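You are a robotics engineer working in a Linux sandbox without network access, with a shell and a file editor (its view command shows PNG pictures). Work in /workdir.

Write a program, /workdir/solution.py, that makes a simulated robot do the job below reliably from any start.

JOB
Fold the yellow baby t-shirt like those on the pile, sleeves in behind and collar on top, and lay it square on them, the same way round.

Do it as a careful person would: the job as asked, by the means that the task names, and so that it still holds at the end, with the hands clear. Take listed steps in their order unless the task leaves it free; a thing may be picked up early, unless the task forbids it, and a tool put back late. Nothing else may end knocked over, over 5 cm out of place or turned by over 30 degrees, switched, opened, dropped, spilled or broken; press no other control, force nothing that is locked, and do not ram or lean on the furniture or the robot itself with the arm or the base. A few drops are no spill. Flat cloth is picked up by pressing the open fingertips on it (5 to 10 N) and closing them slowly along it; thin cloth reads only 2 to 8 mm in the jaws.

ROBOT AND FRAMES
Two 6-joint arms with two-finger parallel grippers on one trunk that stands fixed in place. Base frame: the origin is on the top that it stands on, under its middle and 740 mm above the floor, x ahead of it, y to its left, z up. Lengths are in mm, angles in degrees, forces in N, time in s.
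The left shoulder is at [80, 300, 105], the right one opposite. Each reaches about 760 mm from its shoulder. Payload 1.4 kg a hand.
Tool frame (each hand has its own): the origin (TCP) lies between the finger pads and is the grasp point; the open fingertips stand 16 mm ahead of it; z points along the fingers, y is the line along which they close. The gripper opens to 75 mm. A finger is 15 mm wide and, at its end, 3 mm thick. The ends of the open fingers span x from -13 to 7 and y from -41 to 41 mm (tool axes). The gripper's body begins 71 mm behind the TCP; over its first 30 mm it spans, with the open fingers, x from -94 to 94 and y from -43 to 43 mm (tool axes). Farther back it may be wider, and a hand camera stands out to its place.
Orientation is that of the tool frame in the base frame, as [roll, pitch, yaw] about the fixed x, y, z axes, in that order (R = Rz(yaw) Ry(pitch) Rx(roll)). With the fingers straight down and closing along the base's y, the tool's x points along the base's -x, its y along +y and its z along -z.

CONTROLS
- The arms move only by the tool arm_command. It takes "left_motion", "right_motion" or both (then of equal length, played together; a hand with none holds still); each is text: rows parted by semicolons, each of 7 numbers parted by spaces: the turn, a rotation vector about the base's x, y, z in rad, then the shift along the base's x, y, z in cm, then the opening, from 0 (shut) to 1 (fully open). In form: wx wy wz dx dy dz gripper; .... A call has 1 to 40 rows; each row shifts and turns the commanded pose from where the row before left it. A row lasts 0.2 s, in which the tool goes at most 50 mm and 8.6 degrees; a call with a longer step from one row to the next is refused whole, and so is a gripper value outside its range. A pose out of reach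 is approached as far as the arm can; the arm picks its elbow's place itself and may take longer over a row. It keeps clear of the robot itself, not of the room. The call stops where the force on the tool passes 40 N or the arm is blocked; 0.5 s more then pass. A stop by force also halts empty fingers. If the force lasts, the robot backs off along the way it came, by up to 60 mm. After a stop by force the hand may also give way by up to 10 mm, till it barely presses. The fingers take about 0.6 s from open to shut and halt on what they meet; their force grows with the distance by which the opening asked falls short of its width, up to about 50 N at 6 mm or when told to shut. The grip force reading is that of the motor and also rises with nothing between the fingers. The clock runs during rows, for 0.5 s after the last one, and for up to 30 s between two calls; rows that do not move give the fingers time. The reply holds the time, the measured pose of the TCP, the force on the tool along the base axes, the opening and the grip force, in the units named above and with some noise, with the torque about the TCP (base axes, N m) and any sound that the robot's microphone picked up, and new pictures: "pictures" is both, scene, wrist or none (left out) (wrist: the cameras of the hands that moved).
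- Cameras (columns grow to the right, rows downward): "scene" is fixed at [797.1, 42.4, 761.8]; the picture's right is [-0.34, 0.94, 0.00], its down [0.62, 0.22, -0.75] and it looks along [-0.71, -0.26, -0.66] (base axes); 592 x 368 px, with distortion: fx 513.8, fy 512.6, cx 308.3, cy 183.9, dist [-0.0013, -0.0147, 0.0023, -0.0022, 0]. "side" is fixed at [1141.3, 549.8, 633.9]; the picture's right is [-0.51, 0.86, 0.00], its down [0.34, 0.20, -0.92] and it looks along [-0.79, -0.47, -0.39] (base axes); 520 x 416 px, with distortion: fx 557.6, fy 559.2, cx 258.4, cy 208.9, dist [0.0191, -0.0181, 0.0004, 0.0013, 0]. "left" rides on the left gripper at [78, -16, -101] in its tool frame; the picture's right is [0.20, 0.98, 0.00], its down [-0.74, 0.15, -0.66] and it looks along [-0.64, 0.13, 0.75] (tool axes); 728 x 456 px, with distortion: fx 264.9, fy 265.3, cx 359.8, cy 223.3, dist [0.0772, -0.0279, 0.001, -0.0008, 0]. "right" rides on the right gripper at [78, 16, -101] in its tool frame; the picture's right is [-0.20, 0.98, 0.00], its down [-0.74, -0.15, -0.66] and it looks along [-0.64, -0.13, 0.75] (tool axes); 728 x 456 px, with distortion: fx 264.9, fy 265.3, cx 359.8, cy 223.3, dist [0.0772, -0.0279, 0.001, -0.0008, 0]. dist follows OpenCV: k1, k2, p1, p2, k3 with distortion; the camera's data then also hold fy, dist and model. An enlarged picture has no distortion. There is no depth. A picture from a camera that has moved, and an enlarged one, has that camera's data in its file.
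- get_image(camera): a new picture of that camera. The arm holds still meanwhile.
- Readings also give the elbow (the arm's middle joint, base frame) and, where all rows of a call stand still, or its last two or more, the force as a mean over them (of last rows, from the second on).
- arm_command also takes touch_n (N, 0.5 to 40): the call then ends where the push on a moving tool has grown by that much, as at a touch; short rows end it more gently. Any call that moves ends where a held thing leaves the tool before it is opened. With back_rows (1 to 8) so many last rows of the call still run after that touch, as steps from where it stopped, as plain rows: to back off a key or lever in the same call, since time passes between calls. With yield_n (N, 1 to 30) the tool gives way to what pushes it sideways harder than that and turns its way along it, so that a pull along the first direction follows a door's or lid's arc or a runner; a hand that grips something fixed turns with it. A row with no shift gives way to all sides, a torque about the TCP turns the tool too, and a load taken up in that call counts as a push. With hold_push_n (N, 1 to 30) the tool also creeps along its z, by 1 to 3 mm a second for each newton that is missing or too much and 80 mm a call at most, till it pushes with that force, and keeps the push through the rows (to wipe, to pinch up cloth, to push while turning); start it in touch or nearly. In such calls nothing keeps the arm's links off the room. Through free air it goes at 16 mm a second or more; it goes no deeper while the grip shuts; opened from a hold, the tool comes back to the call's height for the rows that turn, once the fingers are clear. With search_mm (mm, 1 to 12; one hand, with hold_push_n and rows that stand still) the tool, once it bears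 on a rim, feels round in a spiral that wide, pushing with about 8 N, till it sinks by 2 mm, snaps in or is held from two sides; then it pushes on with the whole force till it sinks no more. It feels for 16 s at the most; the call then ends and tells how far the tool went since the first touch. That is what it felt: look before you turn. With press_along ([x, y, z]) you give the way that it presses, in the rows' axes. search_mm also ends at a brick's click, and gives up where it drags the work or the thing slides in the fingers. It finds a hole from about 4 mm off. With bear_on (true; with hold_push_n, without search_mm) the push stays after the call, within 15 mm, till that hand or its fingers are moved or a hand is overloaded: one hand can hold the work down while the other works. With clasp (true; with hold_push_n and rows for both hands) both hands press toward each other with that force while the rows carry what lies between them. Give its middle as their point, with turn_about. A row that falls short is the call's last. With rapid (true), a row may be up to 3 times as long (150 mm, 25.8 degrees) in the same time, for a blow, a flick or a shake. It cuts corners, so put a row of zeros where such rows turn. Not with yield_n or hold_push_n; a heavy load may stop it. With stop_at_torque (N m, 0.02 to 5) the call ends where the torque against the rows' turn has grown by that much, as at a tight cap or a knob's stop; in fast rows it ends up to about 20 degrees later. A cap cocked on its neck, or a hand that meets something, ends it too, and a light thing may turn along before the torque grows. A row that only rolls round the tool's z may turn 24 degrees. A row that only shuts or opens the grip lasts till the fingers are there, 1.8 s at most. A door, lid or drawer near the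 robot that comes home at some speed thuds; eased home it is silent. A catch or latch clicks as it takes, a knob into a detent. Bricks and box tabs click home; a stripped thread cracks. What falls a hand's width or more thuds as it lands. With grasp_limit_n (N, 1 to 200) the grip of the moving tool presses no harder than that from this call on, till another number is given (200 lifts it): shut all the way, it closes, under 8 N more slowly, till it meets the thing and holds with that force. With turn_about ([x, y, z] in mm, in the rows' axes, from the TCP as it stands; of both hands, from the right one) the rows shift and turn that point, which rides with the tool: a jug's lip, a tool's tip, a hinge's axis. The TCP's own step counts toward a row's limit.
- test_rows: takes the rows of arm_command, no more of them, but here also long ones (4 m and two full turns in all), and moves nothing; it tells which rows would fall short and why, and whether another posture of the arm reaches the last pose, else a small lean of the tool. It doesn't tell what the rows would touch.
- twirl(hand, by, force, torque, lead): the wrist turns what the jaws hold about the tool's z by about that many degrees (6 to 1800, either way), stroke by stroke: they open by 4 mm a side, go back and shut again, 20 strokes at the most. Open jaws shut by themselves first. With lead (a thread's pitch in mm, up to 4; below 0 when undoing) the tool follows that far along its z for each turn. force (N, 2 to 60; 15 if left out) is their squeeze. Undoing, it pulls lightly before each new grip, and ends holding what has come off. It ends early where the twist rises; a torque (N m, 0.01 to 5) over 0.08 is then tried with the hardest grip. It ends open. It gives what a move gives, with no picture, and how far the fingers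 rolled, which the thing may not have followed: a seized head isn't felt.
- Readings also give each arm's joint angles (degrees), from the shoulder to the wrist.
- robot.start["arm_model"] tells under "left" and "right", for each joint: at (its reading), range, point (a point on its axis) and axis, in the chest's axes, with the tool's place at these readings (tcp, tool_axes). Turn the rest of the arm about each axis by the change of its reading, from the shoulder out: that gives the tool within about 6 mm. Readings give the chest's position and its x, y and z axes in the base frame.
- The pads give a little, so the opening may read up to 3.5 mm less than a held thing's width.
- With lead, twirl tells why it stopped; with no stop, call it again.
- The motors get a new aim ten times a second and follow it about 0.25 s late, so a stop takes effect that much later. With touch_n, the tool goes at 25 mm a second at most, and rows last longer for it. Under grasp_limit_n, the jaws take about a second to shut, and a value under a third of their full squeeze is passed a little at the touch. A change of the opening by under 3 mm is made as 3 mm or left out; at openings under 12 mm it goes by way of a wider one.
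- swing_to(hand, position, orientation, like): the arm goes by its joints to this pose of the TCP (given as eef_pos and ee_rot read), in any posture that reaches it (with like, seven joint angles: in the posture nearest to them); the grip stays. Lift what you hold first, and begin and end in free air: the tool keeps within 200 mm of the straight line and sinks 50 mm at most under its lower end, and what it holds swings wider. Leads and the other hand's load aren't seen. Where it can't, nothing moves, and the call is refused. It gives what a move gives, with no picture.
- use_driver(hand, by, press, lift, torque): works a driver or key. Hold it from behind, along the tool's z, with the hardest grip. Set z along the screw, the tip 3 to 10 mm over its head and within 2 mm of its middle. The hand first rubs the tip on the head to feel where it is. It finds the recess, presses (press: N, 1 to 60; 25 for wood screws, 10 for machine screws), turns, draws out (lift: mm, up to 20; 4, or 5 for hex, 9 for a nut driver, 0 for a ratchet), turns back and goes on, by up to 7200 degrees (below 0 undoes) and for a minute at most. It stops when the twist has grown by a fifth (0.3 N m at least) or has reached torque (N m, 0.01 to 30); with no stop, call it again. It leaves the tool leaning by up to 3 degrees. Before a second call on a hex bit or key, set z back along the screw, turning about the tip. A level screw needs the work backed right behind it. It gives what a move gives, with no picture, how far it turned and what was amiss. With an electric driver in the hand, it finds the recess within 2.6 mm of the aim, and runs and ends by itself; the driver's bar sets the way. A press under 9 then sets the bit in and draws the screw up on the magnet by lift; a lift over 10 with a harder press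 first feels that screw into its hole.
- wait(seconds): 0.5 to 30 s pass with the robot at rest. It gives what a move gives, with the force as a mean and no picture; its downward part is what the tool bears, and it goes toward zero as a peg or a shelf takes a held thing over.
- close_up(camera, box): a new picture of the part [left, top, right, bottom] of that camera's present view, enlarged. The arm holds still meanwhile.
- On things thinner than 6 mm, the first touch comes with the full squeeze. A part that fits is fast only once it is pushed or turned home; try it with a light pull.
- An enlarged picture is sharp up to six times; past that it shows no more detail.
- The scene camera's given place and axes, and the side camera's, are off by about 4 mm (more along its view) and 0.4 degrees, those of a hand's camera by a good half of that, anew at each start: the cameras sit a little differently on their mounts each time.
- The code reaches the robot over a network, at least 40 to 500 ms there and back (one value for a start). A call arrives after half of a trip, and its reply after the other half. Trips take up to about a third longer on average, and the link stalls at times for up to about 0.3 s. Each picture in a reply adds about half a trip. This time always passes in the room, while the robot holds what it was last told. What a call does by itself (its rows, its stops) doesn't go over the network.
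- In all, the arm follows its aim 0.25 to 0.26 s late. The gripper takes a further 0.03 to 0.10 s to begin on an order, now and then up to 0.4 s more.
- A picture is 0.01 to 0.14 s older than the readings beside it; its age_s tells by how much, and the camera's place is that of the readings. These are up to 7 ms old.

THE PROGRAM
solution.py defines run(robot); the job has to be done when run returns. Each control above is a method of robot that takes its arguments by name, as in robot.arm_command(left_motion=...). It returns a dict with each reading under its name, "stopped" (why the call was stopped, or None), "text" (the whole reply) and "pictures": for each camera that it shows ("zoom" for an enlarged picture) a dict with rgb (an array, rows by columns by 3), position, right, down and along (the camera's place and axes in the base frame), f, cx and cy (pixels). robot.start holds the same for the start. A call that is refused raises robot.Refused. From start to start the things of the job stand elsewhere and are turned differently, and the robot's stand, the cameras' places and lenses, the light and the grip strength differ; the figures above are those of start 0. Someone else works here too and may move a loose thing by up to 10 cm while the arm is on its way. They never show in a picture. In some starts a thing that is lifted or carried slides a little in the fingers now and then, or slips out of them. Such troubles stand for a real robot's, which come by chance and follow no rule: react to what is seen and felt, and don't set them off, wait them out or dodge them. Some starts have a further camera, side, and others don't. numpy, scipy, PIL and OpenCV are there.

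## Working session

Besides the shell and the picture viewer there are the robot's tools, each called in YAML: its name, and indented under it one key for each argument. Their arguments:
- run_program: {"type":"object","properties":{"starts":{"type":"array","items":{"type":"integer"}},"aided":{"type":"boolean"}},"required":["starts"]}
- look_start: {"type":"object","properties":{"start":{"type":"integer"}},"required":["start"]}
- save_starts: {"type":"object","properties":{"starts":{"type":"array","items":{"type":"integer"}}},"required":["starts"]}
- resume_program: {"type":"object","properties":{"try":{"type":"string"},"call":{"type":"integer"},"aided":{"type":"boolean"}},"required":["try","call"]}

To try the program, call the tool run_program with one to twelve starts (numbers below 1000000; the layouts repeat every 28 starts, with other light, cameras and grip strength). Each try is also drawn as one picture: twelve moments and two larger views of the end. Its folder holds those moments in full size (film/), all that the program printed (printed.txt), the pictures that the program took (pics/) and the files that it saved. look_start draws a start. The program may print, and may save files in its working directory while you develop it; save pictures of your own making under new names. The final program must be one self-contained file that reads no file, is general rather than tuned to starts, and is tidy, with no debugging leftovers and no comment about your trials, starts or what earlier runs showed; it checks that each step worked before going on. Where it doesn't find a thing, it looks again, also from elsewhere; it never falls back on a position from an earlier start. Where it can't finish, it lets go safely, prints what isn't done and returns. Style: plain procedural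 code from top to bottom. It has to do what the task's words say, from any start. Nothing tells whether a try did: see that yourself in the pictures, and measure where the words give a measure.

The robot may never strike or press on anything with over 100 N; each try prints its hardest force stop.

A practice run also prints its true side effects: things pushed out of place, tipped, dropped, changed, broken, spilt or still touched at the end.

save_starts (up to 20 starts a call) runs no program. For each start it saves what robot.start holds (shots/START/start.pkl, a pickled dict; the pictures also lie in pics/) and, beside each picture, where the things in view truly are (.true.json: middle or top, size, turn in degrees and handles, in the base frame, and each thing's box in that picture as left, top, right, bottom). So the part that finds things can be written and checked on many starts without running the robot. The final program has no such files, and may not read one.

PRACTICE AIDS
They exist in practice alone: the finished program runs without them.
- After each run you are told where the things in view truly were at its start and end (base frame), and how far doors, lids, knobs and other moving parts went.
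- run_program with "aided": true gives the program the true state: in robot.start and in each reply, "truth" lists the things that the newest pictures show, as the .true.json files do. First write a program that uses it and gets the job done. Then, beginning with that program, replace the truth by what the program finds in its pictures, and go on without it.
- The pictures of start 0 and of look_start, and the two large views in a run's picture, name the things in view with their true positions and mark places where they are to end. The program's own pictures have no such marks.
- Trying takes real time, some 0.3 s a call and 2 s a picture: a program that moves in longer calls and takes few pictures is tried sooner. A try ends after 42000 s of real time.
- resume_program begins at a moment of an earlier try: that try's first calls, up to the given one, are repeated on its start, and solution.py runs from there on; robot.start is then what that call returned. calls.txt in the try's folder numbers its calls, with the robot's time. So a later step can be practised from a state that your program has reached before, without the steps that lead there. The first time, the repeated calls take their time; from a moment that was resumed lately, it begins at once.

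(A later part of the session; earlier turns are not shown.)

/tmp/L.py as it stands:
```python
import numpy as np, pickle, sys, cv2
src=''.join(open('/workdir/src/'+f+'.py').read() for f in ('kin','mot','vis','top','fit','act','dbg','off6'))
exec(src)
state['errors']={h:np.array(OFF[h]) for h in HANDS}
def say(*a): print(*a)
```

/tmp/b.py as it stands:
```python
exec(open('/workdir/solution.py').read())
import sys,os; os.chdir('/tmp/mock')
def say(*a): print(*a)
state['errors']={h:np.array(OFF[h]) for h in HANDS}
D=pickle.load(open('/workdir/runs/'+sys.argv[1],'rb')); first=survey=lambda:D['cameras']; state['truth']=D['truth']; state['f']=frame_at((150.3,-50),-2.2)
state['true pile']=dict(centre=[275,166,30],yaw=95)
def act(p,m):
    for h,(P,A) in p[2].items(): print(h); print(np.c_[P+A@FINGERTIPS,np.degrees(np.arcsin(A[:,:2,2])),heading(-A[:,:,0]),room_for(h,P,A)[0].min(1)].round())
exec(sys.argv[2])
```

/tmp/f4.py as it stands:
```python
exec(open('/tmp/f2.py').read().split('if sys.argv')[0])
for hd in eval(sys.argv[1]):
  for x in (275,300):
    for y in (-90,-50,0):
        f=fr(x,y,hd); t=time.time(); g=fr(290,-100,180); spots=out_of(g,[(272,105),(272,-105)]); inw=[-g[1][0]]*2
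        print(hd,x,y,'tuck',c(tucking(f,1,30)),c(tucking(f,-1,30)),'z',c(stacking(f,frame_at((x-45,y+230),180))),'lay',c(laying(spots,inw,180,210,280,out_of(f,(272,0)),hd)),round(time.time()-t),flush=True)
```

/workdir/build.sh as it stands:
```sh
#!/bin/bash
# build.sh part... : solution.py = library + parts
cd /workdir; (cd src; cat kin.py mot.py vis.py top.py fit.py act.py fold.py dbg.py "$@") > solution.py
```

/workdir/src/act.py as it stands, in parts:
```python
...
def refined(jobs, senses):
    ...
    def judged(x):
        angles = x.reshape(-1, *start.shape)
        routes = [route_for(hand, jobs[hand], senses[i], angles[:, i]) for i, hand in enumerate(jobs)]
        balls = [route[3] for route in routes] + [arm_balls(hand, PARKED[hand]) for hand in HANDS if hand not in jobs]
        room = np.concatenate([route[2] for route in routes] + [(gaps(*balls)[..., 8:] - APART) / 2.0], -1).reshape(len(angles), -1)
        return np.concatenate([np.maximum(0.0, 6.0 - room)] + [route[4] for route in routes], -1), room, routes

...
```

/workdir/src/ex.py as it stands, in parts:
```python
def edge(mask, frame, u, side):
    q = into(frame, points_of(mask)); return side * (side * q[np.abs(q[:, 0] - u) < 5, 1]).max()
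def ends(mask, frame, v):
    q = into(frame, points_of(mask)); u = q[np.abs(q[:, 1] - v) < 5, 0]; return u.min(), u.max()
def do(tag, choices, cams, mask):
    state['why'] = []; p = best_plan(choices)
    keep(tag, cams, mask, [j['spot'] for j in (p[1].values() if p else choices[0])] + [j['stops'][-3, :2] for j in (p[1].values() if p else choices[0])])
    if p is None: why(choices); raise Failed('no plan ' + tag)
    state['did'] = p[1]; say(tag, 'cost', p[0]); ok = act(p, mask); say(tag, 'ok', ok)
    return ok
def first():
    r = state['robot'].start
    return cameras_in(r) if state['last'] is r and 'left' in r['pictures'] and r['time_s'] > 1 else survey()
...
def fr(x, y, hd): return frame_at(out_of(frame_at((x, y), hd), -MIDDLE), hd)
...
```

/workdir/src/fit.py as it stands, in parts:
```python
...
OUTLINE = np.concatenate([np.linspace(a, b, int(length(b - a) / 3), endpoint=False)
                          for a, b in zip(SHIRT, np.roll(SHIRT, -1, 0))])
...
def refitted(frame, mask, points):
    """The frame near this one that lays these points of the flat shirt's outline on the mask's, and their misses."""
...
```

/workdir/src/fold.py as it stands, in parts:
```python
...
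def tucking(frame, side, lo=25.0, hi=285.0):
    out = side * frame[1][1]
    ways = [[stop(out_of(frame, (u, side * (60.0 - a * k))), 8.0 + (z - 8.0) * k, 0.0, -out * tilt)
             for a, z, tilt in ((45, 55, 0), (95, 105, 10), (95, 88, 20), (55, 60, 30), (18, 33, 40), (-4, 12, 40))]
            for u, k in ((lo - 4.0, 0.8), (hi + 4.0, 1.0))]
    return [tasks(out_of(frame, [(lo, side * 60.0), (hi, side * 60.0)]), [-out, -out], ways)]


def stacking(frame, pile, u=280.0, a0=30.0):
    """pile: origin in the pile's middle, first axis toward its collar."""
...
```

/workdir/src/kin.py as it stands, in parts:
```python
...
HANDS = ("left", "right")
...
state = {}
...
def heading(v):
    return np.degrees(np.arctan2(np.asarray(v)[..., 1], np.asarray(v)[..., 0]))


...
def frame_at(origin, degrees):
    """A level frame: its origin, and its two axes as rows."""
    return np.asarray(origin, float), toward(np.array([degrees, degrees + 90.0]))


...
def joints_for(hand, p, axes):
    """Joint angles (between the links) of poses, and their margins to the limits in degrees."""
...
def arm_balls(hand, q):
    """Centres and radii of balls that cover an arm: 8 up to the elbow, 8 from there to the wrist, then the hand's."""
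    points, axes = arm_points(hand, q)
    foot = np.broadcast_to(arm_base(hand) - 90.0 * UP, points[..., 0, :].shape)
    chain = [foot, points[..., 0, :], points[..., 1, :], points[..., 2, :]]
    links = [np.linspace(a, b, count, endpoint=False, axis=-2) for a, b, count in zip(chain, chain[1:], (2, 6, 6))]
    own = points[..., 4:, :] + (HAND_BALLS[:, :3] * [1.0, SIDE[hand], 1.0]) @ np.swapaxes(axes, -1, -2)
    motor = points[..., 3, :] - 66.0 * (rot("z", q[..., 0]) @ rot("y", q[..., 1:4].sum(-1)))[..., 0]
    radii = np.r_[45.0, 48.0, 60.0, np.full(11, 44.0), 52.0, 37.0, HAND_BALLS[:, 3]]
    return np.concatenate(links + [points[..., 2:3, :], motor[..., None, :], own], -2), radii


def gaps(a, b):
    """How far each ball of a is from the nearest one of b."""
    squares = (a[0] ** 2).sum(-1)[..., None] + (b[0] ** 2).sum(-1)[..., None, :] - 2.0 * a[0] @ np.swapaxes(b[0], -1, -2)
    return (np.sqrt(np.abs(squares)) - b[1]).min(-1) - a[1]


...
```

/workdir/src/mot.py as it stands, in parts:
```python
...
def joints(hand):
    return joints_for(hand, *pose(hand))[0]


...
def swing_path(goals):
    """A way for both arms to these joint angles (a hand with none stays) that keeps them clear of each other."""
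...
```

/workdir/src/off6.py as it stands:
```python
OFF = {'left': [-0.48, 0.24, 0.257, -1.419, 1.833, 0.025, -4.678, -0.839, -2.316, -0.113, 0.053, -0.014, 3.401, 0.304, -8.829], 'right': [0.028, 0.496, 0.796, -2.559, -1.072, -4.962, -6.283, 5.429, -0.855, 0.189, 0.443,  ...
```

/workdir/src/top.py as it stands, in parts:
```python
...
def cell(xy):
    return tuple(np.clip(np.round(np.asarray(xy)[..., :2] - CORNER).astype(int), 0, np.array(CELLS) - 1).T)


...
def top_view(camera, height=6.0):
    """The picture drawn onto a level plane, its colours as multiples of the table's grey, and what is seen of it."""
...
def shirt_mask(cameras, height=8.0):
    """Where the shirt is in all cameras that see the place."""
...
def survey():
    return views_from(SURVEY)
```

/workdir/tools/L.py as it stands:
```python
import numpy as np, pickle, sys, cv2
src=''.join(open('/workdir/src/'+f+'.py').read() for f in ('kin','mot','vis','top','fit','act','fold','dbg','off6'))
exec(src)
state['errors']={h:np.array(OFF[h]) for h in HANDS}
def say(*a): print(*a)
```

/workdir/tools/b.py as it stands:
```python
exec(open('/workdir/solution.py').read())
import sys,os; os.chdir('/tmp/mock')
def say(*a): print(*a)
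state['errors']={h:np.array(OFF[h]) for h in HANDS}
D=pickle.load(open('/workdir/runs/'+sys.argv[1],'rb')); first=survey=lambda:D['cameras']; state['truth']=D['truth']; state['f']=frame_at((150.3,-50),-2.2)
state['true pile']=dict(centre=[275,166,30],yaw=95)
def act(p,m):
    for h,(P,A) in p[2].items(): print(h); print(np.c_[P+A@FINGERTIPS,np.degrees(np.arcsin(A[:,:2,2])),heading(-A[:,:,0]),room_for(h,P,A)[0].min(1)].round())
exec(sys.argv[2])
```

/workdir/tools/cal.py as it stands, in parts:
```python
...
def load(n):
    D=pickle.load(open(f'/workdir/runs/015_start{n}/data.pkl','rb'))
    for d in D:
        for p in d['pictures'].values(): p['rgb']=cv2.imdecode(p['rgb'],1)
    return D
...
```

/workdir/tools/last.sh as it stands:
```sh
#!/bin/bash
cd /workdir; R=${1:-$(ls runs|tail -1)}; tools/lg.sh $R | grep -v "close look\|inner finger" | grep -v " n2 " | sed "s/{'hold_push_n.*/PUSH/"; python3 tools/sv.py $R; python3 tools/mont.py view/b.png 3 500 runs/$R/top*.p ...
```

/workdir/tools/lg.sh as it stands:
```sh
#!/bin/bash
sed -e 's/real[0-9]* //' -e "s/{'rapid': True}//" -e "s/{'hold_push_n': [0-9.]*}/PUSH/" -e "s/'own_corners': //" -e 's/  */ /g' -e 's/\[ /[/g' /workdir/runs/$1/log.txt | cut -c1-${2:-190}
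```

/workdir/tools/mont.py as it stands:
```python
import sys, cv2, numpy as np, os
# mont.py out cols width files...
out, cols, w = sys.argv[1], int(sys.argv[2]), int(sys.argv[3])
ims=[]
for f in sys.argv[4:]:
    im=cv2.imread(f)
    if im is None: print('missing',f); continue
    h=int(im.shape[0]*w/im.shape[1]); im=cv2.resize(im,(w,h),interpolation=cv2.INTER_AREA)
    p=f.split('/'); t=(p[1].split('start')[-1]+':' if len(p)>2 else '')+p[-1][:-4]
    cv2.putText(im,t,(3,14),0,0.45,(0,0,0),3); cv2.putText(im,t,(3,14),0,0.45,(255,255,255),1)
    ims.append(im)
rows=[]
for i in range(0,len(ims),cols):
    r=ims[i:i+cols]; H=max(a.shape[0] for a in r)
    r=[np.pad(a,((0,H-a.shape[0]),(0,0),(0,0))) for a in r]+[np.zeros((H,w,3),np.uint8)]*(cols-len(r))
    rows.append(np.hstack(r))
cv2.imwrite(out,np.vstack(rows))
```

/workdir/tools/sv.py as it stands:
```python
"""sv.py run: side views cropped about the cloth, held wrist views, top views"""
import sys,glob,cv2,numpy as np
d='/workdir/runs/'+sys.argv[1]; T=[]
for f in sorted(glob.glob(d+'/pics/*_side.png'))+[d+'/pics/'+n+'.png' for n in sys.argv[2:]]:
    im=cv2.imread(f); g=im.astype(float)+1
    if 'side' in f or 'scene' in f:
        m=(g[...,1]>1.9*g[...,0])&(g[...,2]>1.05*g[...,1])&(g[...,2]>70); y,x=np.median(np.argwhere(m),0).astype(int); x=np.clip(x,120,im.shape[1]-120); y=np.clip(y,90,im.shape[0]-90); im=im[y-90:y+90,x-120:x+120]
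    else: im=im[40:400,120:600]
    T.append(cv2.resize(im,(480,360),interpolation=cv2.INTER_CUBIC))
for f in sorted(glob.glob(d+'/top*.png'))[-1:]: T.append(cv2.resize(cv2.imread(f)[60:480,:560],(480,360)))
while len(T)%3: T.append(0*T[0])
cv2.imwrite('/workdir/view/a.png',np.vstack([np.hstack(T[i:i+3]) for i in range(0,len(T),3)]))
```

View /workdir/view/b.png

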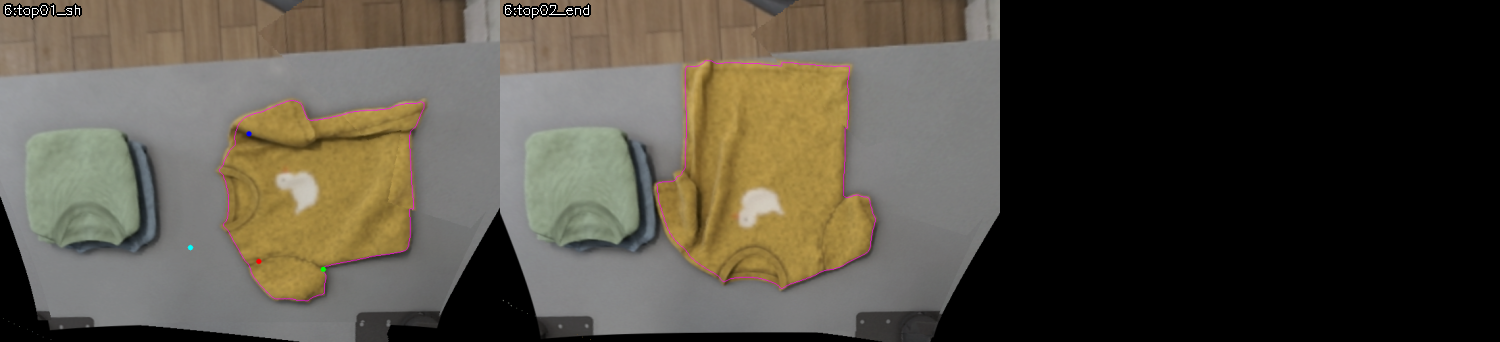

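```bash
cd /workdir
cat > src/e20.py <<'E'

def fitf(mask, lim):
    U, V = OUTLINE.T; firm = (U < 165) | (np.abs(V) < 60)
    f, miss = refitted(state['f'], mask, np.clip(OUTLINE[firm], [-9, lim[0]], [999, lim[1]])); state['f'] = f
    say('frame', f[0], heading(f[1][0]), 'miss', np.percentile(miss, [10, 50, 90]), 'edges', [[int(edge(mask, f, u, s)) for u in (25, 100, 170, 240, 290)] for s in (1, -1)], 'ends', ends(mask, f, 0), ends(mask, f, 60), ends(mask, f, -60))
    return f
def tuck(side, cams, lim):
    mask = shirt_mask(cams); f = fitf(mask, lim)
    return do('tuck', tucking(f, side, 30, ends(mask, f, side * 82)[1] - 20), cams, mask)
def z(cams):
    mask = shirt_mask(cams); f = fitf(mask, (-82, 82)); state['peek'] = (6, 3)
    return do('z', stacking(f, frame_at((291, 194), 182)), cams, mask)
def steps():
    state['f'] = fr(310, -60, 178)
    tuck(1, first(), (-999, 999)) or tuck(1, survey(), (-999, 999))
    tuck(-1, survey(), (-999, 82)) or tuck(-1, survey(), (-999, 82))
    z(survey()) or z(survey())
E
./build.sh off6.py ex.py e20.py; python3 tools/b.py 039_start6/top02_end.pkl 'steps()' | cut -c1-200 | grep -v "^ *\["
```

```text
frame [471.6 -66.6] 178.97279265301952 miss [-9.4 -2.3  0.1] edges [[123, 122, 119, 168, 153], [-124, -120, -134, -152, -117]] ends (np.float64(-0.3880951089602296), np.float64(327.59504803672127)) (n
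KEPT 1 tuck area 85792 {'top_z': 32.0, 'own_corners': [[469, -187, 6], [479, 54, 7], [285, 100, 13], [208, -209, 1]], 'lies_open': 0.91, 'neck': [147, -46, 2]}
tuck cost 25.108155128888534
right
left
tuck ok None
frame [471.6 -66.6] 178.97279267665272 miss [-9.4 -2.3  0.1] edges [[123, 122, 119, 168, 153], [-124, -120, -134, -152, -117]] ends (np.float64(-0.38809511913072686), np.float64(327.5950480281513)) (n
KEPT 2 tuck area 85792 {'top_z': 32.0, 'own_corners': [[469, -187, 6], [479, 54, 7], [285, 100, 13], [208, -209, 1]], 'lies_open': 0.91, 'neck': [147, -46, 2]}
tuck cost 25.11205833041365
right
left
tuck ok None
frame [471.8 -64.1] 179.57386276193716 miss [-40.8  -2.3   0.8] edges [[126, 125, 120, 168, 156], [-121, -119, -133, -152, -117]] ends (np.float64(-0.22195484415827074), np.float64(328.75407079557175)
KEPT 3 tuck area 85792 {'top_z': 32.0, 'own_corners': [[469, -187, 6], [479, 54, 7], [285, 100, 13], [208, -209, 1]], 'lies_open': 0.91, 'neck': [147, -46, 2]}
tuck cost 13.412629611412271
right
left
tuck ok None
frame [471.8 -64.1] 179.57386275253893 miss [-40.8  -2.3   0.8] edges [[126, 125, 120, 168, 156], [-121, -119, -133, -152, -117]] ends (np.float64(-0.22195482606530176), np.float64(328.75407081293525)
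KEPT 4 tuck area 85792 {'top_z': 32.0, 'own_corners': [[469, -187, 6], [479, 54, 7], [285, 100, 13], [208, -209, 1]], 'lies_open': 0.91, 'neck': [147, -46, 2]}
tuck cost 13.412629613545288
right
left
tuck ok None
frame [ 471.3 -109.1] 177.76108894140242 miss [-79.8  -1.5   1.2] edges [[81, 79, 80, 130, 115], [-166, -161, -166, -192, -158]] ends (np.float64(-2.5822373687227356), np.float64(339.78174805079385)) 
KEPT 5 z area 85792 {'top_z': 32.0, 'own_corners': [[469, -187, 6], [479, 54, 7], [285, 100, 13], [208, -209, 1]], 'lies_open': 0.91, 'neck': [147, -46, 2]}
z cost 19.311905191967075
right
left
z ok None
frame [ 471.3 -109.1] 177.76108895481943 miss [-79.8  -1.5   1.2] edges [[81, 79, 80, 130, 115], [-166, -161, -166, -192, -158]] ends (np.float64(-2.5822373578794924), np.float64(339.7817480610219)) (
KEPT 6 z area 85792 {'top_z': 32.0, 'own_corners': [[469, -187, 6], [479, 54, 7], [285, 100, 13], [208, -209, 1]], 'lies_open': 0.91, 'neck': [147, -46, 2]}
z cost 19.306013053378237
right
left
z ok None
```

resume_program:
  try: "039_start6"
  call: 79
  aided: true

```text
start 6: the program ran to its end; ended at 277 s after 20 calls; force stops 0; side effects: none; picture: runs/040_start6/film.png
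truly, at the start (base frame, mm): baby t-shirt middle [324.0, -192.0, 28.0], its own corners (two of the hem, then the upper outer ends) [[347.0, -171.0, 1.0], [314.0, -150.0, 1.0], [268.0, -218.0, 1.0], [384.0, -113.0, 24.0]], the middle of its top edge [387.0, -243.0, 8.0], 25% lying open; folded baby t-shirt middle [275.0, 166.0, 30.0], turned 95.0 degrees; folded baby t-shirt middle [279.0, 164.0, 10.0], turned 92.0 degrees
truly, at the end (base frame, mm): baby t-shirt middle [302.0, -59.0, 5.0], its own corners (two of the hem, then the upper outer ends) [[469.0, -187.0, 6.0], [479.0, 54.0, 7.0], [285.0, 100.0, 13.0], [208.0, -209.0, 1.0]], the middle of its top edge [147.0, -46.0, 2.0], 91% lying open
the arms do not get to where they are sent
real 175
```

```bash
cd /workdir; tools/last.sh
```

```text
frame [471.7 -67. ] 178.9158024927974 miss [-9.5 -2.4 0.2] edges [[123, 123, 120, 168, 153], [-124, -121, -134, -152, -118]] ends (np.float64(-0.2199561150184751), np.float64(327.72132166942
KEPT 1 tuck area 85759 {'top_z': 32.0, [[469, -187, 6], [479, 54, 7], [285, 100, 13], [208, -209, 1]], 'lies_open': 0.91, 'neck': [147, -46, 2]}
tuck cost 26.334165656861654
 t238.0 n27 l [215 -116 99] lag[0 0 0] F[-1 4 -2] w44.2 | r [443 -165 94] lag[0 0 0] F[-4 0 -2] w44.5 left hand out of reach, approached as far as the arm can: row 24 (row 24: the arm would 
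 t239.6 n1 l [215 -117 99] lag[0 0 0] F[0 -2 1] w37.1 left hand out of reach, approached as far as the arm can: row 1 (row 1: the arm would meet the other arm; short by 42.0 mm and 0.0 degre
 t241.1 n1 r [469 -183 123] lag[-3 -2 0] F[4 2 2] w37.4 
 t242.6 n4 l [172 -144 76] lag[0 1 0] F[0 0 2] w44.2 | r [442 -150 75] lag[0 1 2] F[5 2 2] w44.5 
 t247.6 n11 r [441 -132 16] lag[-1 0 -5] F[-4 -2 -1] w0.0 | l [171 -123 19] lag[1 -1 -5] F[-1 -6 0] w0.0 PUSH
 t248.9 n3 r [451 -127 63] lag[-9 -5 -2] F[2 0 0] w40.0 | l [171 -132 69] lag[0 8 -4] F[0 -1 -1] w40.0 
tuck ok False
 t256.6 n34 l [345 11 439] lag[0 1 -4] F[0 0 -3] w0.0 | r [353 -157 393] lag[-5 1 -3] F[0 0 0] w0.0 
frame [470.4 -64.8] 179.54983830277976 miss [-6.1 -2.1 1.4] edges [[123, 121, 119, 168, 153], [-123, -120, -134, -152, -117]] ends (np.float64(-0.577676235866535), np.float64(325.39654848338
KEPT 2 tuck area 84893 {'top_z': 32.0, [[469, -187, 6], [479, 54, 7], [285, 100, 13], [208, -209, 1]], 'lies_open': 0.91, 'neck': [147, -46, 2]}
tuck cost 26.658855711115294
 t262.7 n22 l [228 -109 143] lag[0 0 0] F[-1 0 1] w0.0 | r [434 -141 146] lag[0 0 0] F[-3 -1 -1] w0.0 left hand out of reach, approached as far as the arm can: row 16 (row 16: the arm would 
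 t264.3 n1 l [246 -111 155] lag[0 0 0] F[0 -2 2] w38.1 left hand out of reach, approached as far as the arm can: row 1 (row 1: joint 4 at its end (1 is at the shoulder); short by 23.0 mm and
 t265.6 n1 r [443 -145 153] lag[0 0 0] F[-5 -1 -2] w38.1 right hand out of reach, approached as far as the arm can: row 1 (row 1: the arm would meet the other arm; short by 33.0 mm and 0.0 d
 t266.5 n9 l [247 -111 155] lag[0 0 0] F[1 0 1] w38.1 | r [443 -145 153] lag[0 0 0] F[-6 -1 -3] w38.1 left hand out of reach, approached as far as the arm can: row 1 (row 1: the arm would me
 t267.6 n1 l [247 -109 156] lag[0 0 0] F[-2 5 -4] w38.1 left hand out of reach, approached as far as the arm can: row 1 (row 1: joint 4 at its end (1 is at the shoulder); short by 41.0 mm an
 t268.5 n1 r [445 -147 156] lag[0 0 0] F[-5 -1 -2] w38.1 right hand out of reach, approached as far as the arm can: row 1 (row 1: the arm would meet the other arm; short by 38.0 mm and 0.0 d
 t269.4 n9 l [247 -109 157] lag[0 0 0] F[-3 6 -4] w38.1 | r [445 -147 156] lag[0 0 0] F[-6 -1 -2] w38.1 left hand out of reach, approached as far as the arm can: row 1 (row 1: the arm would 
 t270.4 n1 l [249 -108 157] lag[0 0 0] F[-2 6 -4] w38.1 left hand out of reach, approached as far as the arm can: row 1 (row 1: joint 4 at its end (1 is at the shoulder); short by 41.0 mm an
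 t271.5 n1 r [447 -149 159] lag[0 0 0] F[-2 0 -1] w38.1 right hand out of reach, approached as far as the arm can: row 1 (row 1: the arm would meet the other arm; short by 38.0 mm and 0.0 de
 t276.8 n22 l [346 15 437] lag[-1 -3 -2] F[-1 0 -3] w0.0 | r [347 -154 384] lag[0 -2 6] F[-2 0 -2] w0.0 
KEPT 3 end area 85832 {'top_z': 32.0, [[469, -187, 6], [479, 54, 7], [285, 100, 13], [208, -209, 1]], 'lies_open': 0.91, 'neck': [147, -46, 2]}
TRUTH {'centre': [302, -59, 5], 'top_z': 32.0, [[469, -187, 6], [479, 54, 7], [285, 100, 13], [208, -209, 1]], 'lies_open': 0.91, 'neck': [147, -46, 2]}
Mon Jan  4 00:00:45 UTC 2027
97 271.5 s arm_command
98 276.8 s arm_command
99 277.3 s get_image
```

View /workdir/view/b.png

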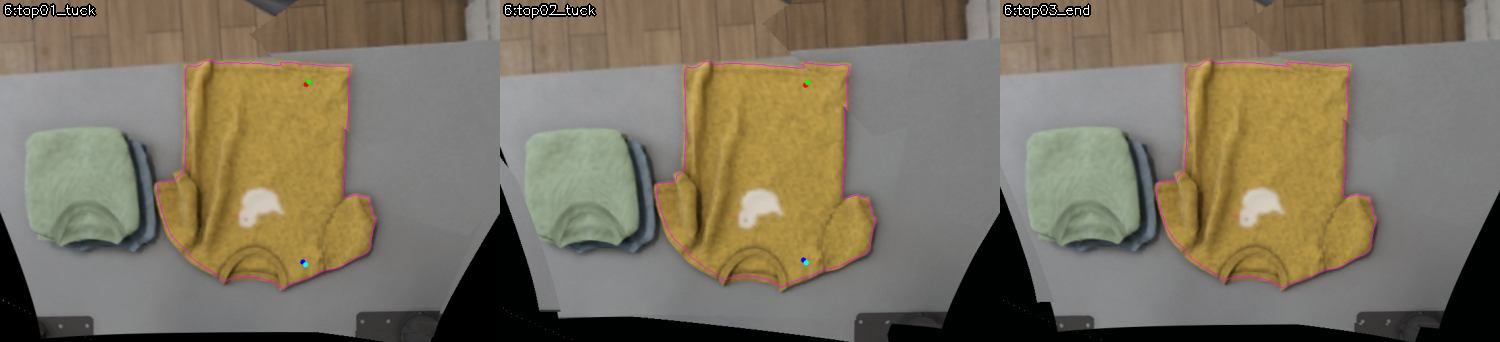

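View /workdir/view/a.png

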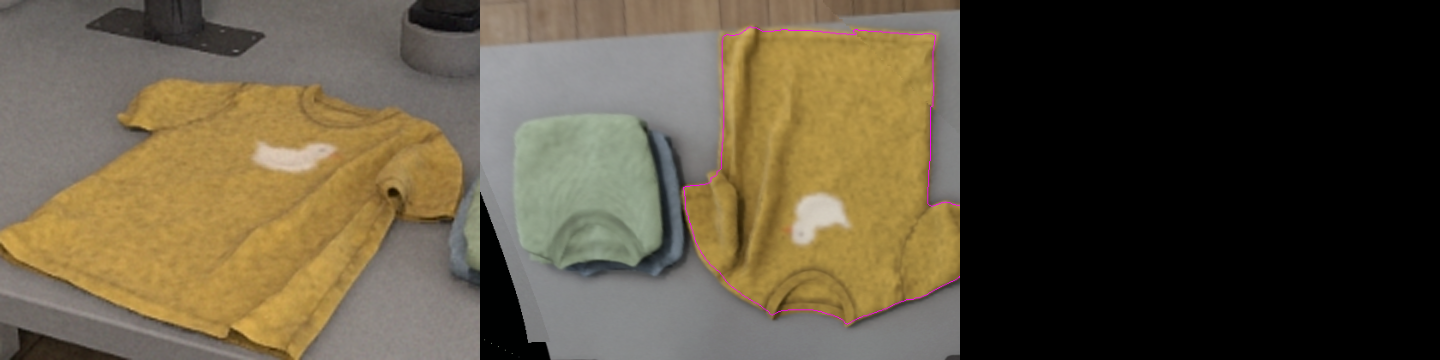

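```bash
cd /workdir; tools/lg.sh 040_start6 400 | sed -n 4,16p; cat > /tmp/g.py <<'E'
exec(open('/workdir/tools/L.py').read())
def replies(run):
    R={}
    for blk in open('/workdir/runs/%s/replies.txt'%run).read().split('time_s: ')[1:]:
        d={'text':blk}
        for l in blk.split('\n')[1:]:
            if ':' in l:
                k,v=l.split(':',1)
                try: d[k]=eval(v)
                except: pass
        R[float(blk.split()[0])]=d
    return R
R=replies('040_start6'); Q={}
for t,r in R.items():
    state['last']=r; B=[arm_balls(h,joints(h)) for h in HANDS]; Q[t]={h:joints(h) for h in HANDS}; print(t,'other arm' in r['text'],gaps(*B).min().round(),gaps(*B).argmin(),gaps(*B[::-1]).argmin(),joints('left').round(),joints('right').round())
state['last']=R[256.6]; P=swing_path(Q[242.6]); print(gaps(*[arm_balls(h,np.array([joints_for(h,*s)[0] for s in P[h]])) for h in HANDS]).min(-1).round())
E
python3 /tmp/g.py
```

```text
 t238.0 n27 l [215 -116 99] lag[0 0 0] F[-1 4 -2] w44.2 | r [443 -165 94] lag[0 0 0] F[-4 0 -2] w44.5 left hand out of reach, approached as far as the arm can: row 24 (row 24: the arm would meet the other arm; short by 6.0 mm and 2.0 degrees)
 t239.6 n1 l [215 -117 99] lag[0 0 0] F[0 -2 1] w37.1 left hand out of reach, approached as far as the arm can: row 1 (row 1: the arm would meet the other arm; short by 42.0 mm and 0.0 degrees)
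 t241.1 n1 r [469 -183 123] lag[-3 -2 0] F[4 2 2] w37.4 
 t242.6 n4 l [172 -144 76] lag[0 1 0] F[0 0 2] w44.2 | r [442 -150 75] lag[0 1 2] F[5 2 2] w44.5 
close look right [440.6 -126.4] [-1. 0.] 0.01
close look left [171.3 -121.3] [1. 1.] 0.0
 t243.8 n2 r [438 -151 51] lag[0 0 0] F[3 1 0] w44.5 | l [171 -141 59] lag[0 0 0] F[-1 1 1] w44.2 left hand out of reach, approached as far as the arm can: row 1 (row 1: the arm would meet the other arm; short by 8.0 mm and 0.0 degrees)
 t244.7 n2 r [441 -150 40] lag[0 0 0] F[4 2 1] w44.5 | l [172 -142 48] lag[0 0 0] F[0 4 -1] w44.2 left hand out of reach, approached as far as the arm can: row 1 (row 1: the arm would meet the other arm; short by 34.0 mm and 1.0 degrees) right hand out of reach, approached as far as the arm can: row 1 (row 1: the arm would meet the other arm; short by 26.0 mm and 1.0 degrees)
 inner finger off right [-0.7 -1.2] along [-0. 1. 0.]
 inner finger off left [0.2 1.4] along [-0. 1. -0.]
 t247.6 n11 r [441 -132 16] lag[-1 0 -5] F[-4 -2 -1] w0.0 | l [171 -123 19] lag[1 -1 -5] F[-1 -6 0] w0.0 {'hold_push_n': 9.0, 'press_along': [0, 0, -1]} 
 t248.9 n3 r [451 -127 63] lag[-9 -5 -2] F[2 0 0] w40.0 | l [171 -132 69] lag[0 8 -4] F[0 -1 -1] w40.0 
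tuck ok False
238.0 True -3.0 15 7 [-77.  35.  49.  92.   7.  88.] [16. 31. 54. 86.  1. 19.]
239.6 True -3.0 15 7 [-77.  35.  48.  92.   7.  89.] [16. 31. 54. 86.  1. 19.]
241.1 False 5.0 15 7 [-77.  35.  48.  92.   7.  89.] [13. 38. 35. 97.  1. 16.]
242.6 False -11.0 15 6 [-83.  39.  46.  92.   7.  97.] [19. 33. 54. 85. -0. 16.]
243.8 True -16.0 15 5 [-83.  41.  48.  91.   7.  97.] [19. 33. 60. 80. -0. 16.]
244.7 True -20.0 15 5 [-83.  41.  49.  89.   7.  97.] [19. 33. 62. 76. -0. 16.]
247.6 False -7.0 15 5 [-83.  38.  62.  81.   7.  97.] [21. 35. 66. 71. -1. 19.]
248.9 False -8.0 15 6 [-83.  37.  52.  90.   7.  98.] [22. 34. 57. 79. -1. 19.]
256.6 False 199.0 24 24 [ -27.   10.   27.   92.  -30. -104.] [-5. -8. 60. 89. 50. 88.]
262.7 True 12.0 15 10 [-70.  34.  38.  94.  -2.  50.] [14. 24. 55. 87. 11. 35.]
264.3 False 5.0 15 10 [-68.  38.  29.  99.  -2.  53.] [14. 24. 55. 86. 11. 35.]
265.6 True 7.0 15 10 [-68.  38.  29.  99.  -2.  53.] [13. 25. 51. 88. 11. 34.]
266.5 True 7.0 15 10 [-68.  38.  29.  99.  -2.  53.] [13. 25. 51. 88. 11. 34.]
267.6 False 7.0 15 10 [-68.  38.  28. 100.  -2.  53.] [13. 25. 51. 88. 11. 34.]
268.5 True 9.0 15 10 [-68.  38.  28. 100.  -2.  53.] [13. 26. 50. 89. 11. 34.]
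269.4 True 9.0 15 10 [-68.  38.  28. 100.  -2.  53.] [13. 26. 49. 89. 11. 34.]
270.4 False 9.0 15 10 [-68.  38.  28. 101.  -2.  53.] [13. 26. 49. 89. 11. 34.]
271.5 True 10.0 15 10 [-68.  38.  28. 101.  -2.  53.] [13. 27. 48. 90. 11. 33.]
276.8 False 202.0 16 16 [ -27.    8.   31.   89.  -29. -103.] [-5. -9. 64. 88. 51. 87.]
[234. 276. 326. 383. 444. 446. 465. 480. 483. 480. 477. 442. 395. 346. 297. 249. 205. 166. 127.  78.  56.  42.  20.  -7. -11.]
```

```bash
cd /workdir; sed -i 's/(gaps(\*balls)\[..., 8:\] - APART)/(gaps(*balls) - APART)/' src/act.py; sed -i 's/np.full(11, 44.0), 52.0, 37.0,/np.full(11, 44.0), 52.0, 42.0,/' src/kin.py; sed -n '/^def replies/,/return R/p' /tmp/g.py >> tools/L.py
export OMP_NUM_THREADS=1 OPENBLAS_NUM_THREADS=1; (python3 /tmp/f4.py 180,150 > /tmp/o1 & python3 /tmp/f4.py 165,195 > /tmp/o2; wait); paste /tmp/o1 /tmp/o2; ./build.sh off6.py ex.py e20.py; python3 tools/b.py 039_start6/top02_end.pkl 'state["f"]=fr(310,-60,178);tuck(1,first(),(-999,999))' | cut -c1-100
```

```text
180 275 -90 tuck   48   15 z   20 lay   38 9	165 275 -90 tuck   22   12 z   17 lay   34 10
180 275 -50 tuck   29   12 z   26 lay   34 11	165 275 -50 tuck   18   15 z   24 lay   36 13
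180 275 0 tuck   16   17 z   55 lay   29 12	165 275 0 tuck   18   22 z   53 lay   35 12
180 300 -90 tuck   52   11 z   17 lay   34 9	165 300 -90 tuck   21   13 z   16 lay   39 10
180 300 -50 tuck   32   14 z   18 lay   36 10	165 300 -50 tuck   16   17 z   19 lay   36 11
180 300 0 tuck   17   17 z   20 lay   30 12	165 300 0 tuck   14   24 z   21 lay   35 12
150 275 -90 tuck   16   14 z   17 lay   40 9	195 275 -90 tuck   81   14 z   17 lay   41 10
150 275 -50 tuck   17   17 z   21 lay   38 12	195 275 -50 tuck   34   17 z   23 lay   29 10
150 275 0 tuck   17   23 z   55 lay   41 9	195 275 0 tuck   22   18 z   50 lay   28 12
150 300 -90 tuck   15   15 z   16 lay   46 9	195 300 -90 tuck   53   12 z   17 lay   32 7
150 300 -50 tuck   13   18 z   16 lay   37 7	195 300 -50 tuck   35   13 z   17 lay   32 10
150 300 0 tuck   14   26 z   19 lay   36 7	195 300 0 tuck   23   15 z   21 lay   31 10
frame [471.6 -66.6] 178.97279265301952 miss [-9.4 -2.3  0.1] edges [[123, 122, 119, 168, 153], [-124
KEPT 1 tuck area 85792 {'top_z': 32.0, 'own_corners': [[469, -187, 6], [479, 54, 7], [285, 100, 13],
tuck cost 37.978416862609976
left
[[ 438. -148.   82.   44.   -6.   -7.    6.]
 [ 438. -148.   31.   42.   -3.   -7.    6.]
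 [ 438. -148.    7.   42.   -2.   -6.    6.]
 [ 445.  -90.   52.   42.   -1.   -6.   20.]
 [ 446.  -50.   92.   40.    4.    0.   16.]
 [ 446.  -50.   79.   40.    9.    5.   12.]
 [ 445.  -82.   57.   43.   11.    8.    6.]
 [ 445. -112.   36.   47.   10.   12.    6.]
 [ 444. -129.   19.   47.    5.   16.    6.]
 [ 444. -137.   29.   48.    3.   16.   10.]
 [ 444. -169.   74.   50.   -4.   17.    6.]]
right
[[ 164. -142.   77.   -4.    4.  163.   11.]
 [ 164. -142.   26.   -4.    4.  163.   13.]
 [ 164. -142.    2.   -4.    4.  163.   14.]
 [ 167.  -76.   56.   -4.    5.  163.   21.]
 [ 168.  -26.  106.   -2.   13.  162.   20.]
 [ 168.  -26.   90.   -3.   18.  160.   24.]
 [ 167.  -66.   63.   -6.   24.  159.   27.]
 [ 167. -103.   37.   -7.   27.  156.   21.]
 [ 166. -125.   16.   -8.   27.  151.   14.]
 [ 166. -133.   26.   -8.   27.  151.   11.]
 [ 166. -165.   71.   -8.   25.  149.    5.]]
tuck ok None
```

resume_program:
  try: "039_start6"
  call: 79
  aided: true

```text
start 6: the program ran to its end; ended at 319 s after 25 calls; force stops 0; side effects: none; picture: runs/041_start6/film.png
truly, at the start (base frame, mm): baby t-shirt middle [324.0, -192.0, 28.0], its own corners (two of the hem, then the upper outer ends) [[347.0, -171.0, 1.0], [314.0, -150.0, 1.0], [268.0, -218.0, 1.0], [384.0, -113.0, 24.0]], the middle of its top edge [387.0, -243.0, 8.0], 25% lying open; folded baby t-shirt middle [275.0, 166.0, 30.0], turned 95.0 degrees; folded baby t-shirt middle [279.0, 164.0, 10.0], turned 92.0 degrees
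truly, at the end (base frame, mm): baby t-shirt middle [297.0, -56.0, 9.0], its own corners (two of the hem, then the upper outer ends) [[464.0, -121.0, 2.0], [469.0, 28.0, 2.0], [223.0, -17.0, 2.0], [216.0, -50.0, 2.0]], the middle of its top edge [147.0, -37.0, 2.0], 57% lying open
real 248
```

```bash
cd /workdir; tools/last.sh
```

```text
frame [471.7 -67. ] 178.91485463212 miss [-9.5 -2.3 0.2] edges [[123, 123, 120, 168, 153], [-124, -121, -134, -152, -118]] ends (np.float64(-0.2470196504685229), np.float64(327.7130936435549
KEPT 1 tuck area 85768 {'top_z': 32.0, [[469, -187, 6], [479, 54, 7], [285, 100, 13], [208, -209, 1]], 'lies_open': 0.91, 'neck': [147, -46, 2]}
tuck cost 37.50944886474402
 t237.9 n25 l [436 -145 85] lag[2 -4 -4] F[-3 6 -1] w44.2 | r [165 -146 78] lag[-1 4 -1] F[0 1 1] w44.5 
 t243.4 n11 l [450 -145 4] lag[-8 12 -5] F[0 -5 9] w3.0 | r [174 -133 -4] lag[-2 12 -5] F[-1 -4 9] w3.7 PUSH
 t246.9 n14 l [444 -163 60] lag[-1 -7 14] F[0 -1 -2] w24.2 | r [176 -165 75] lag[-9 0 -4] F[-1 1 -2] w23.7 
tuck ok True
 t251.4 n19 l [346 12 428] lag[-2 0 7] F[1 0 -1] w0.0 | r [350 -159 392] lag[-3 4 -1] F[-2 0 -4] w0.0 
frame [467.2 -57.2] -177.48250882983714 miss [-7.9 0.5 16.8] edges [[81, 81, 79, 79, 80], [-101, -109, -167, -154, -117]] ends (np.float64(0.9674974407957435), np.float64(330.66022662650084)
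KEPT 2 tuck area 67090 {'top_z': 32.0, [[472, -119, 2], [479, 40, 9], [282, 101, 13], [205, -62, 2]], 'lies_open': 0.73, 'neck': [143, -48, 2]}
tuck cost 16.231573250178908
 t259.4 n27 l [427 26 74] lag[7 -2 4] F[-5 2 -2] w44.5 | r [165 11 79] lag[-2 1 -3] F[0 0 1] w44.5 
 t264.8 n11 l [439 11 -3] lag[1 -8 -5] F[-4 6 10] w3.0 | r [170 3 -3] lag[-4 -6 -5] F[-1 2 10] w3.4 PUSH
 t268.4 n14 l [439 47 66] lag[-2 -2 4] F[-1 0 -2] w24.2 | r [160 35 68] lag[0 -1 0] F[0 -2 -2] w24.2 
tuck ok True
 t274.7 n27 l [340 12 431] lag[4 -1 4] F[-2 1 -4] w0.0 | r [346 -156 386] lag[0 0 4] F[0 -1 -2] w0.0 
frame [460.7 -64.7] 176.16385651282155 miss [-13.3 -2.7 1.7] edges [[86, 92, 94, 93, 89], [-100, -92, -78, -64, -49]] ends (np.float64(0.5914481967827725), np.float64(317.2884081872813)) (np
KEPT 3 z area 54332 {'top_z': 39.0, [[464, -121, 2], [469, 28, 2], [223, -17, 2], [208, -55, 1]], 'lies_open': 0.59, 'neck': [145, -34, 2]}
z cost 18.07028809441427
 t283.4 n22 l [188 40 93] lag[-1 -2 -2] F[0 0 1] w50.2 | r [169 -128 94] lag[1 1 -2] F[0 2 1] w50.1 
 t288.9 n12 r [183 -111 -4] lag[-4 7 -5] F[-3 -3 11] w3.2 | l [186 29 -4] lag[2 -18 -5] F[1 7 9] w0.0 PUSH
 t290.3 n3 r [185 -108 40] lag[-2 -3 1] F[0 0 -2] w40.2 | l [189 30 40] lag[-3 0 1] F[0 0 -1] w40.0 
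z ok False
 t296.3 n26 l [345 19 432] lag[0 -7 2] F[-2 0 -5] w0.0 | r [349 -157 387] lag[-2 1 3] F[-1 0 -3] w0.0 
frame [460.2 -63.6] 176.29081363797968 miss [-14.3 -1.6 2.8] edges [[86, 92, 95, 91, 80], [-100, -91, -78, -62, -51]] ends (np.float64(0.9199495887826562), np.float64(315.685431583732)) (np.
KEPT 4 z area 53268 {'top_z': 36.0, [[464, -121, 2], [469, 28, 2], [223, -17, 2], [215, -49, 2]], 'lies_open': 0.58, 'neck': [146, -34, 2]}
z cost 17.397021011890903
 t305.6 n22 l [185 37 95] lag[1 0 -4] F[0 -1 1] w50.2 | r [168 -129 94] lag[2 1 -2] F[0 0 0] w49.6 
 t311.1 n12 r [184 -114 -4] lag[-5 8 -5] F[-3 -2 11] w3.4 | l [184 32 -4] lag[3 -16 -5] F[1 6 12] w0.0 PUSH
 t312.4 n3 r [188 -107 41] lag[-3 -6 1] F[1 0 -2] w40.3 | l [188 25 39] lag[-4 6 2] F[1 0 -1] w40.0 
z ok False
 t318.4 n26 l [344 10 432] lag[1 1 3] F[0 1 2] w0.0 | r [348 -158 386] lag[-1 2 4] F[-2 1 -2] w0.0 
KEPT 5 end area 52721 {'top_z': 37.0, [[464, -121, 2], [469, 28, 2], [223, -17, 2], [216, -50, 2]], 'lies_open': 0.57, 'neck': [147, -37, 2]}
TRUTH {'centre': [297, -56, 9], 'top_z': 37.0, [[464, -121, 2], [469, 28, 2], [223, -17, 2], [216, -50, 2]], 'lies_open': 0.57, 'neck': [147, -37, 2]}
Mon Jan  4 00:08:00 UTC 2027
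102 312.4 s arm_command
103 318.4 s arm_command
104 318.9 s get_image
```

View /workdir/view/b.png

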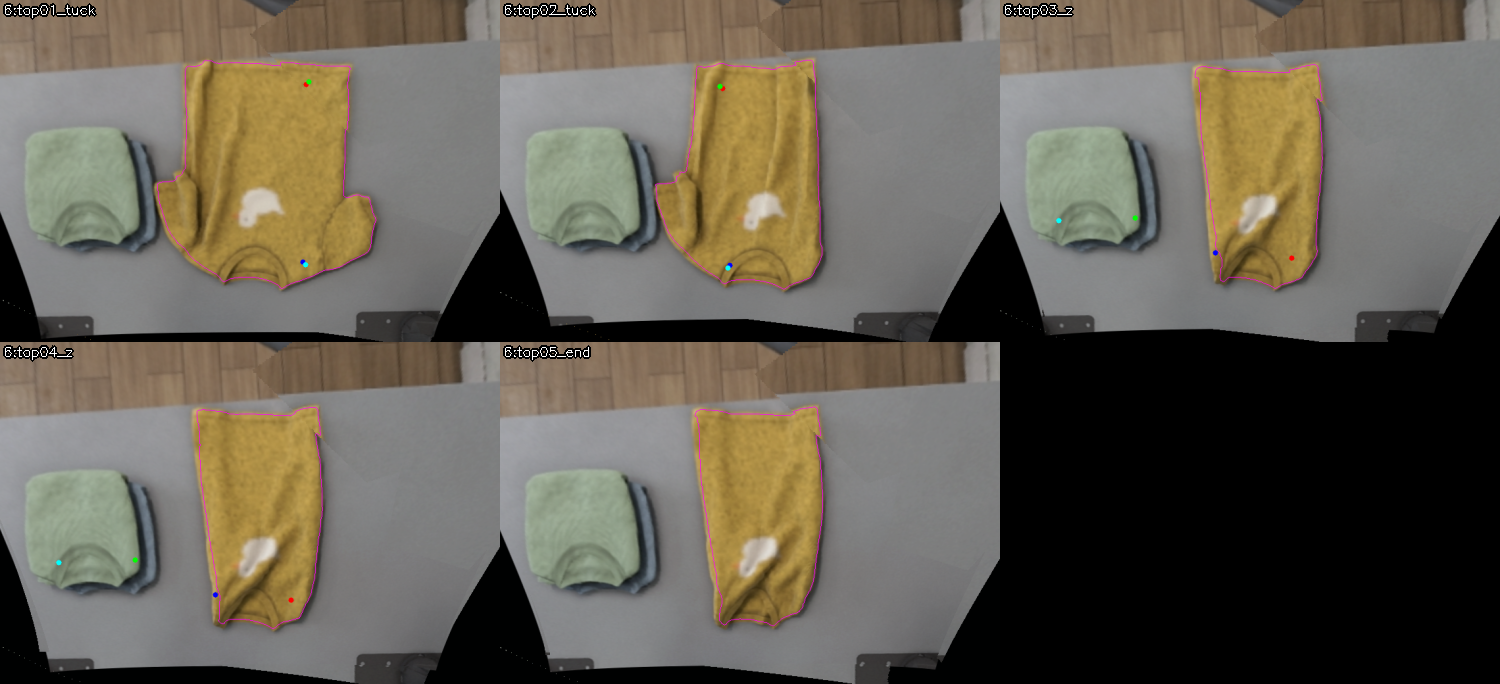

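View /workdir/view/a.png

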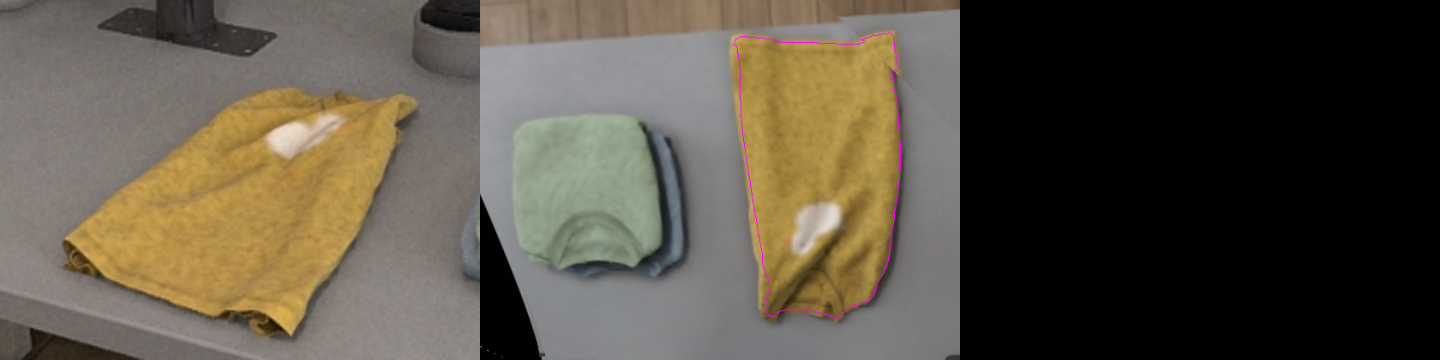

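```bash
cd /workdir
cat > /tmp/g.py <<'E'
exec(open('/workdir/tools/L.py').read())
T=[]
for f in ('039_start6/top02_end','037_start6/top02_hem'):
    D=pickle.load(open('runs/%s.pkl'%f,'rb')); row=[]
    for c in D['cameras']:
        rgb,seen=top_view(c,5); (x0,y0),(x1,y1)=cell([100,-260]),cell([330,140]); im=np.clip(rgb*140*(0.5+0.5*seen[...,None]),0,255).astype(np.uint8)[x0:x1,y0:y1][::-1,::-1,::-1]
        row.append(cv2.resize(im,None,fx=2,fy=2,interpolation=cv2.INTER_CUBIC)); print(c['hand'],c['position'])
    T.append(np.hstack(row))
cv2.imwrite('view/a.png',np.vstack(T))
E
python3 /tmp/g.py
```

```text
right [ 264.8 -193.6  512.1]
left [260.2  45.7 549.1]
right [ 265.5 -193.   510.8]
left [255.7  52.7 555. ]
```

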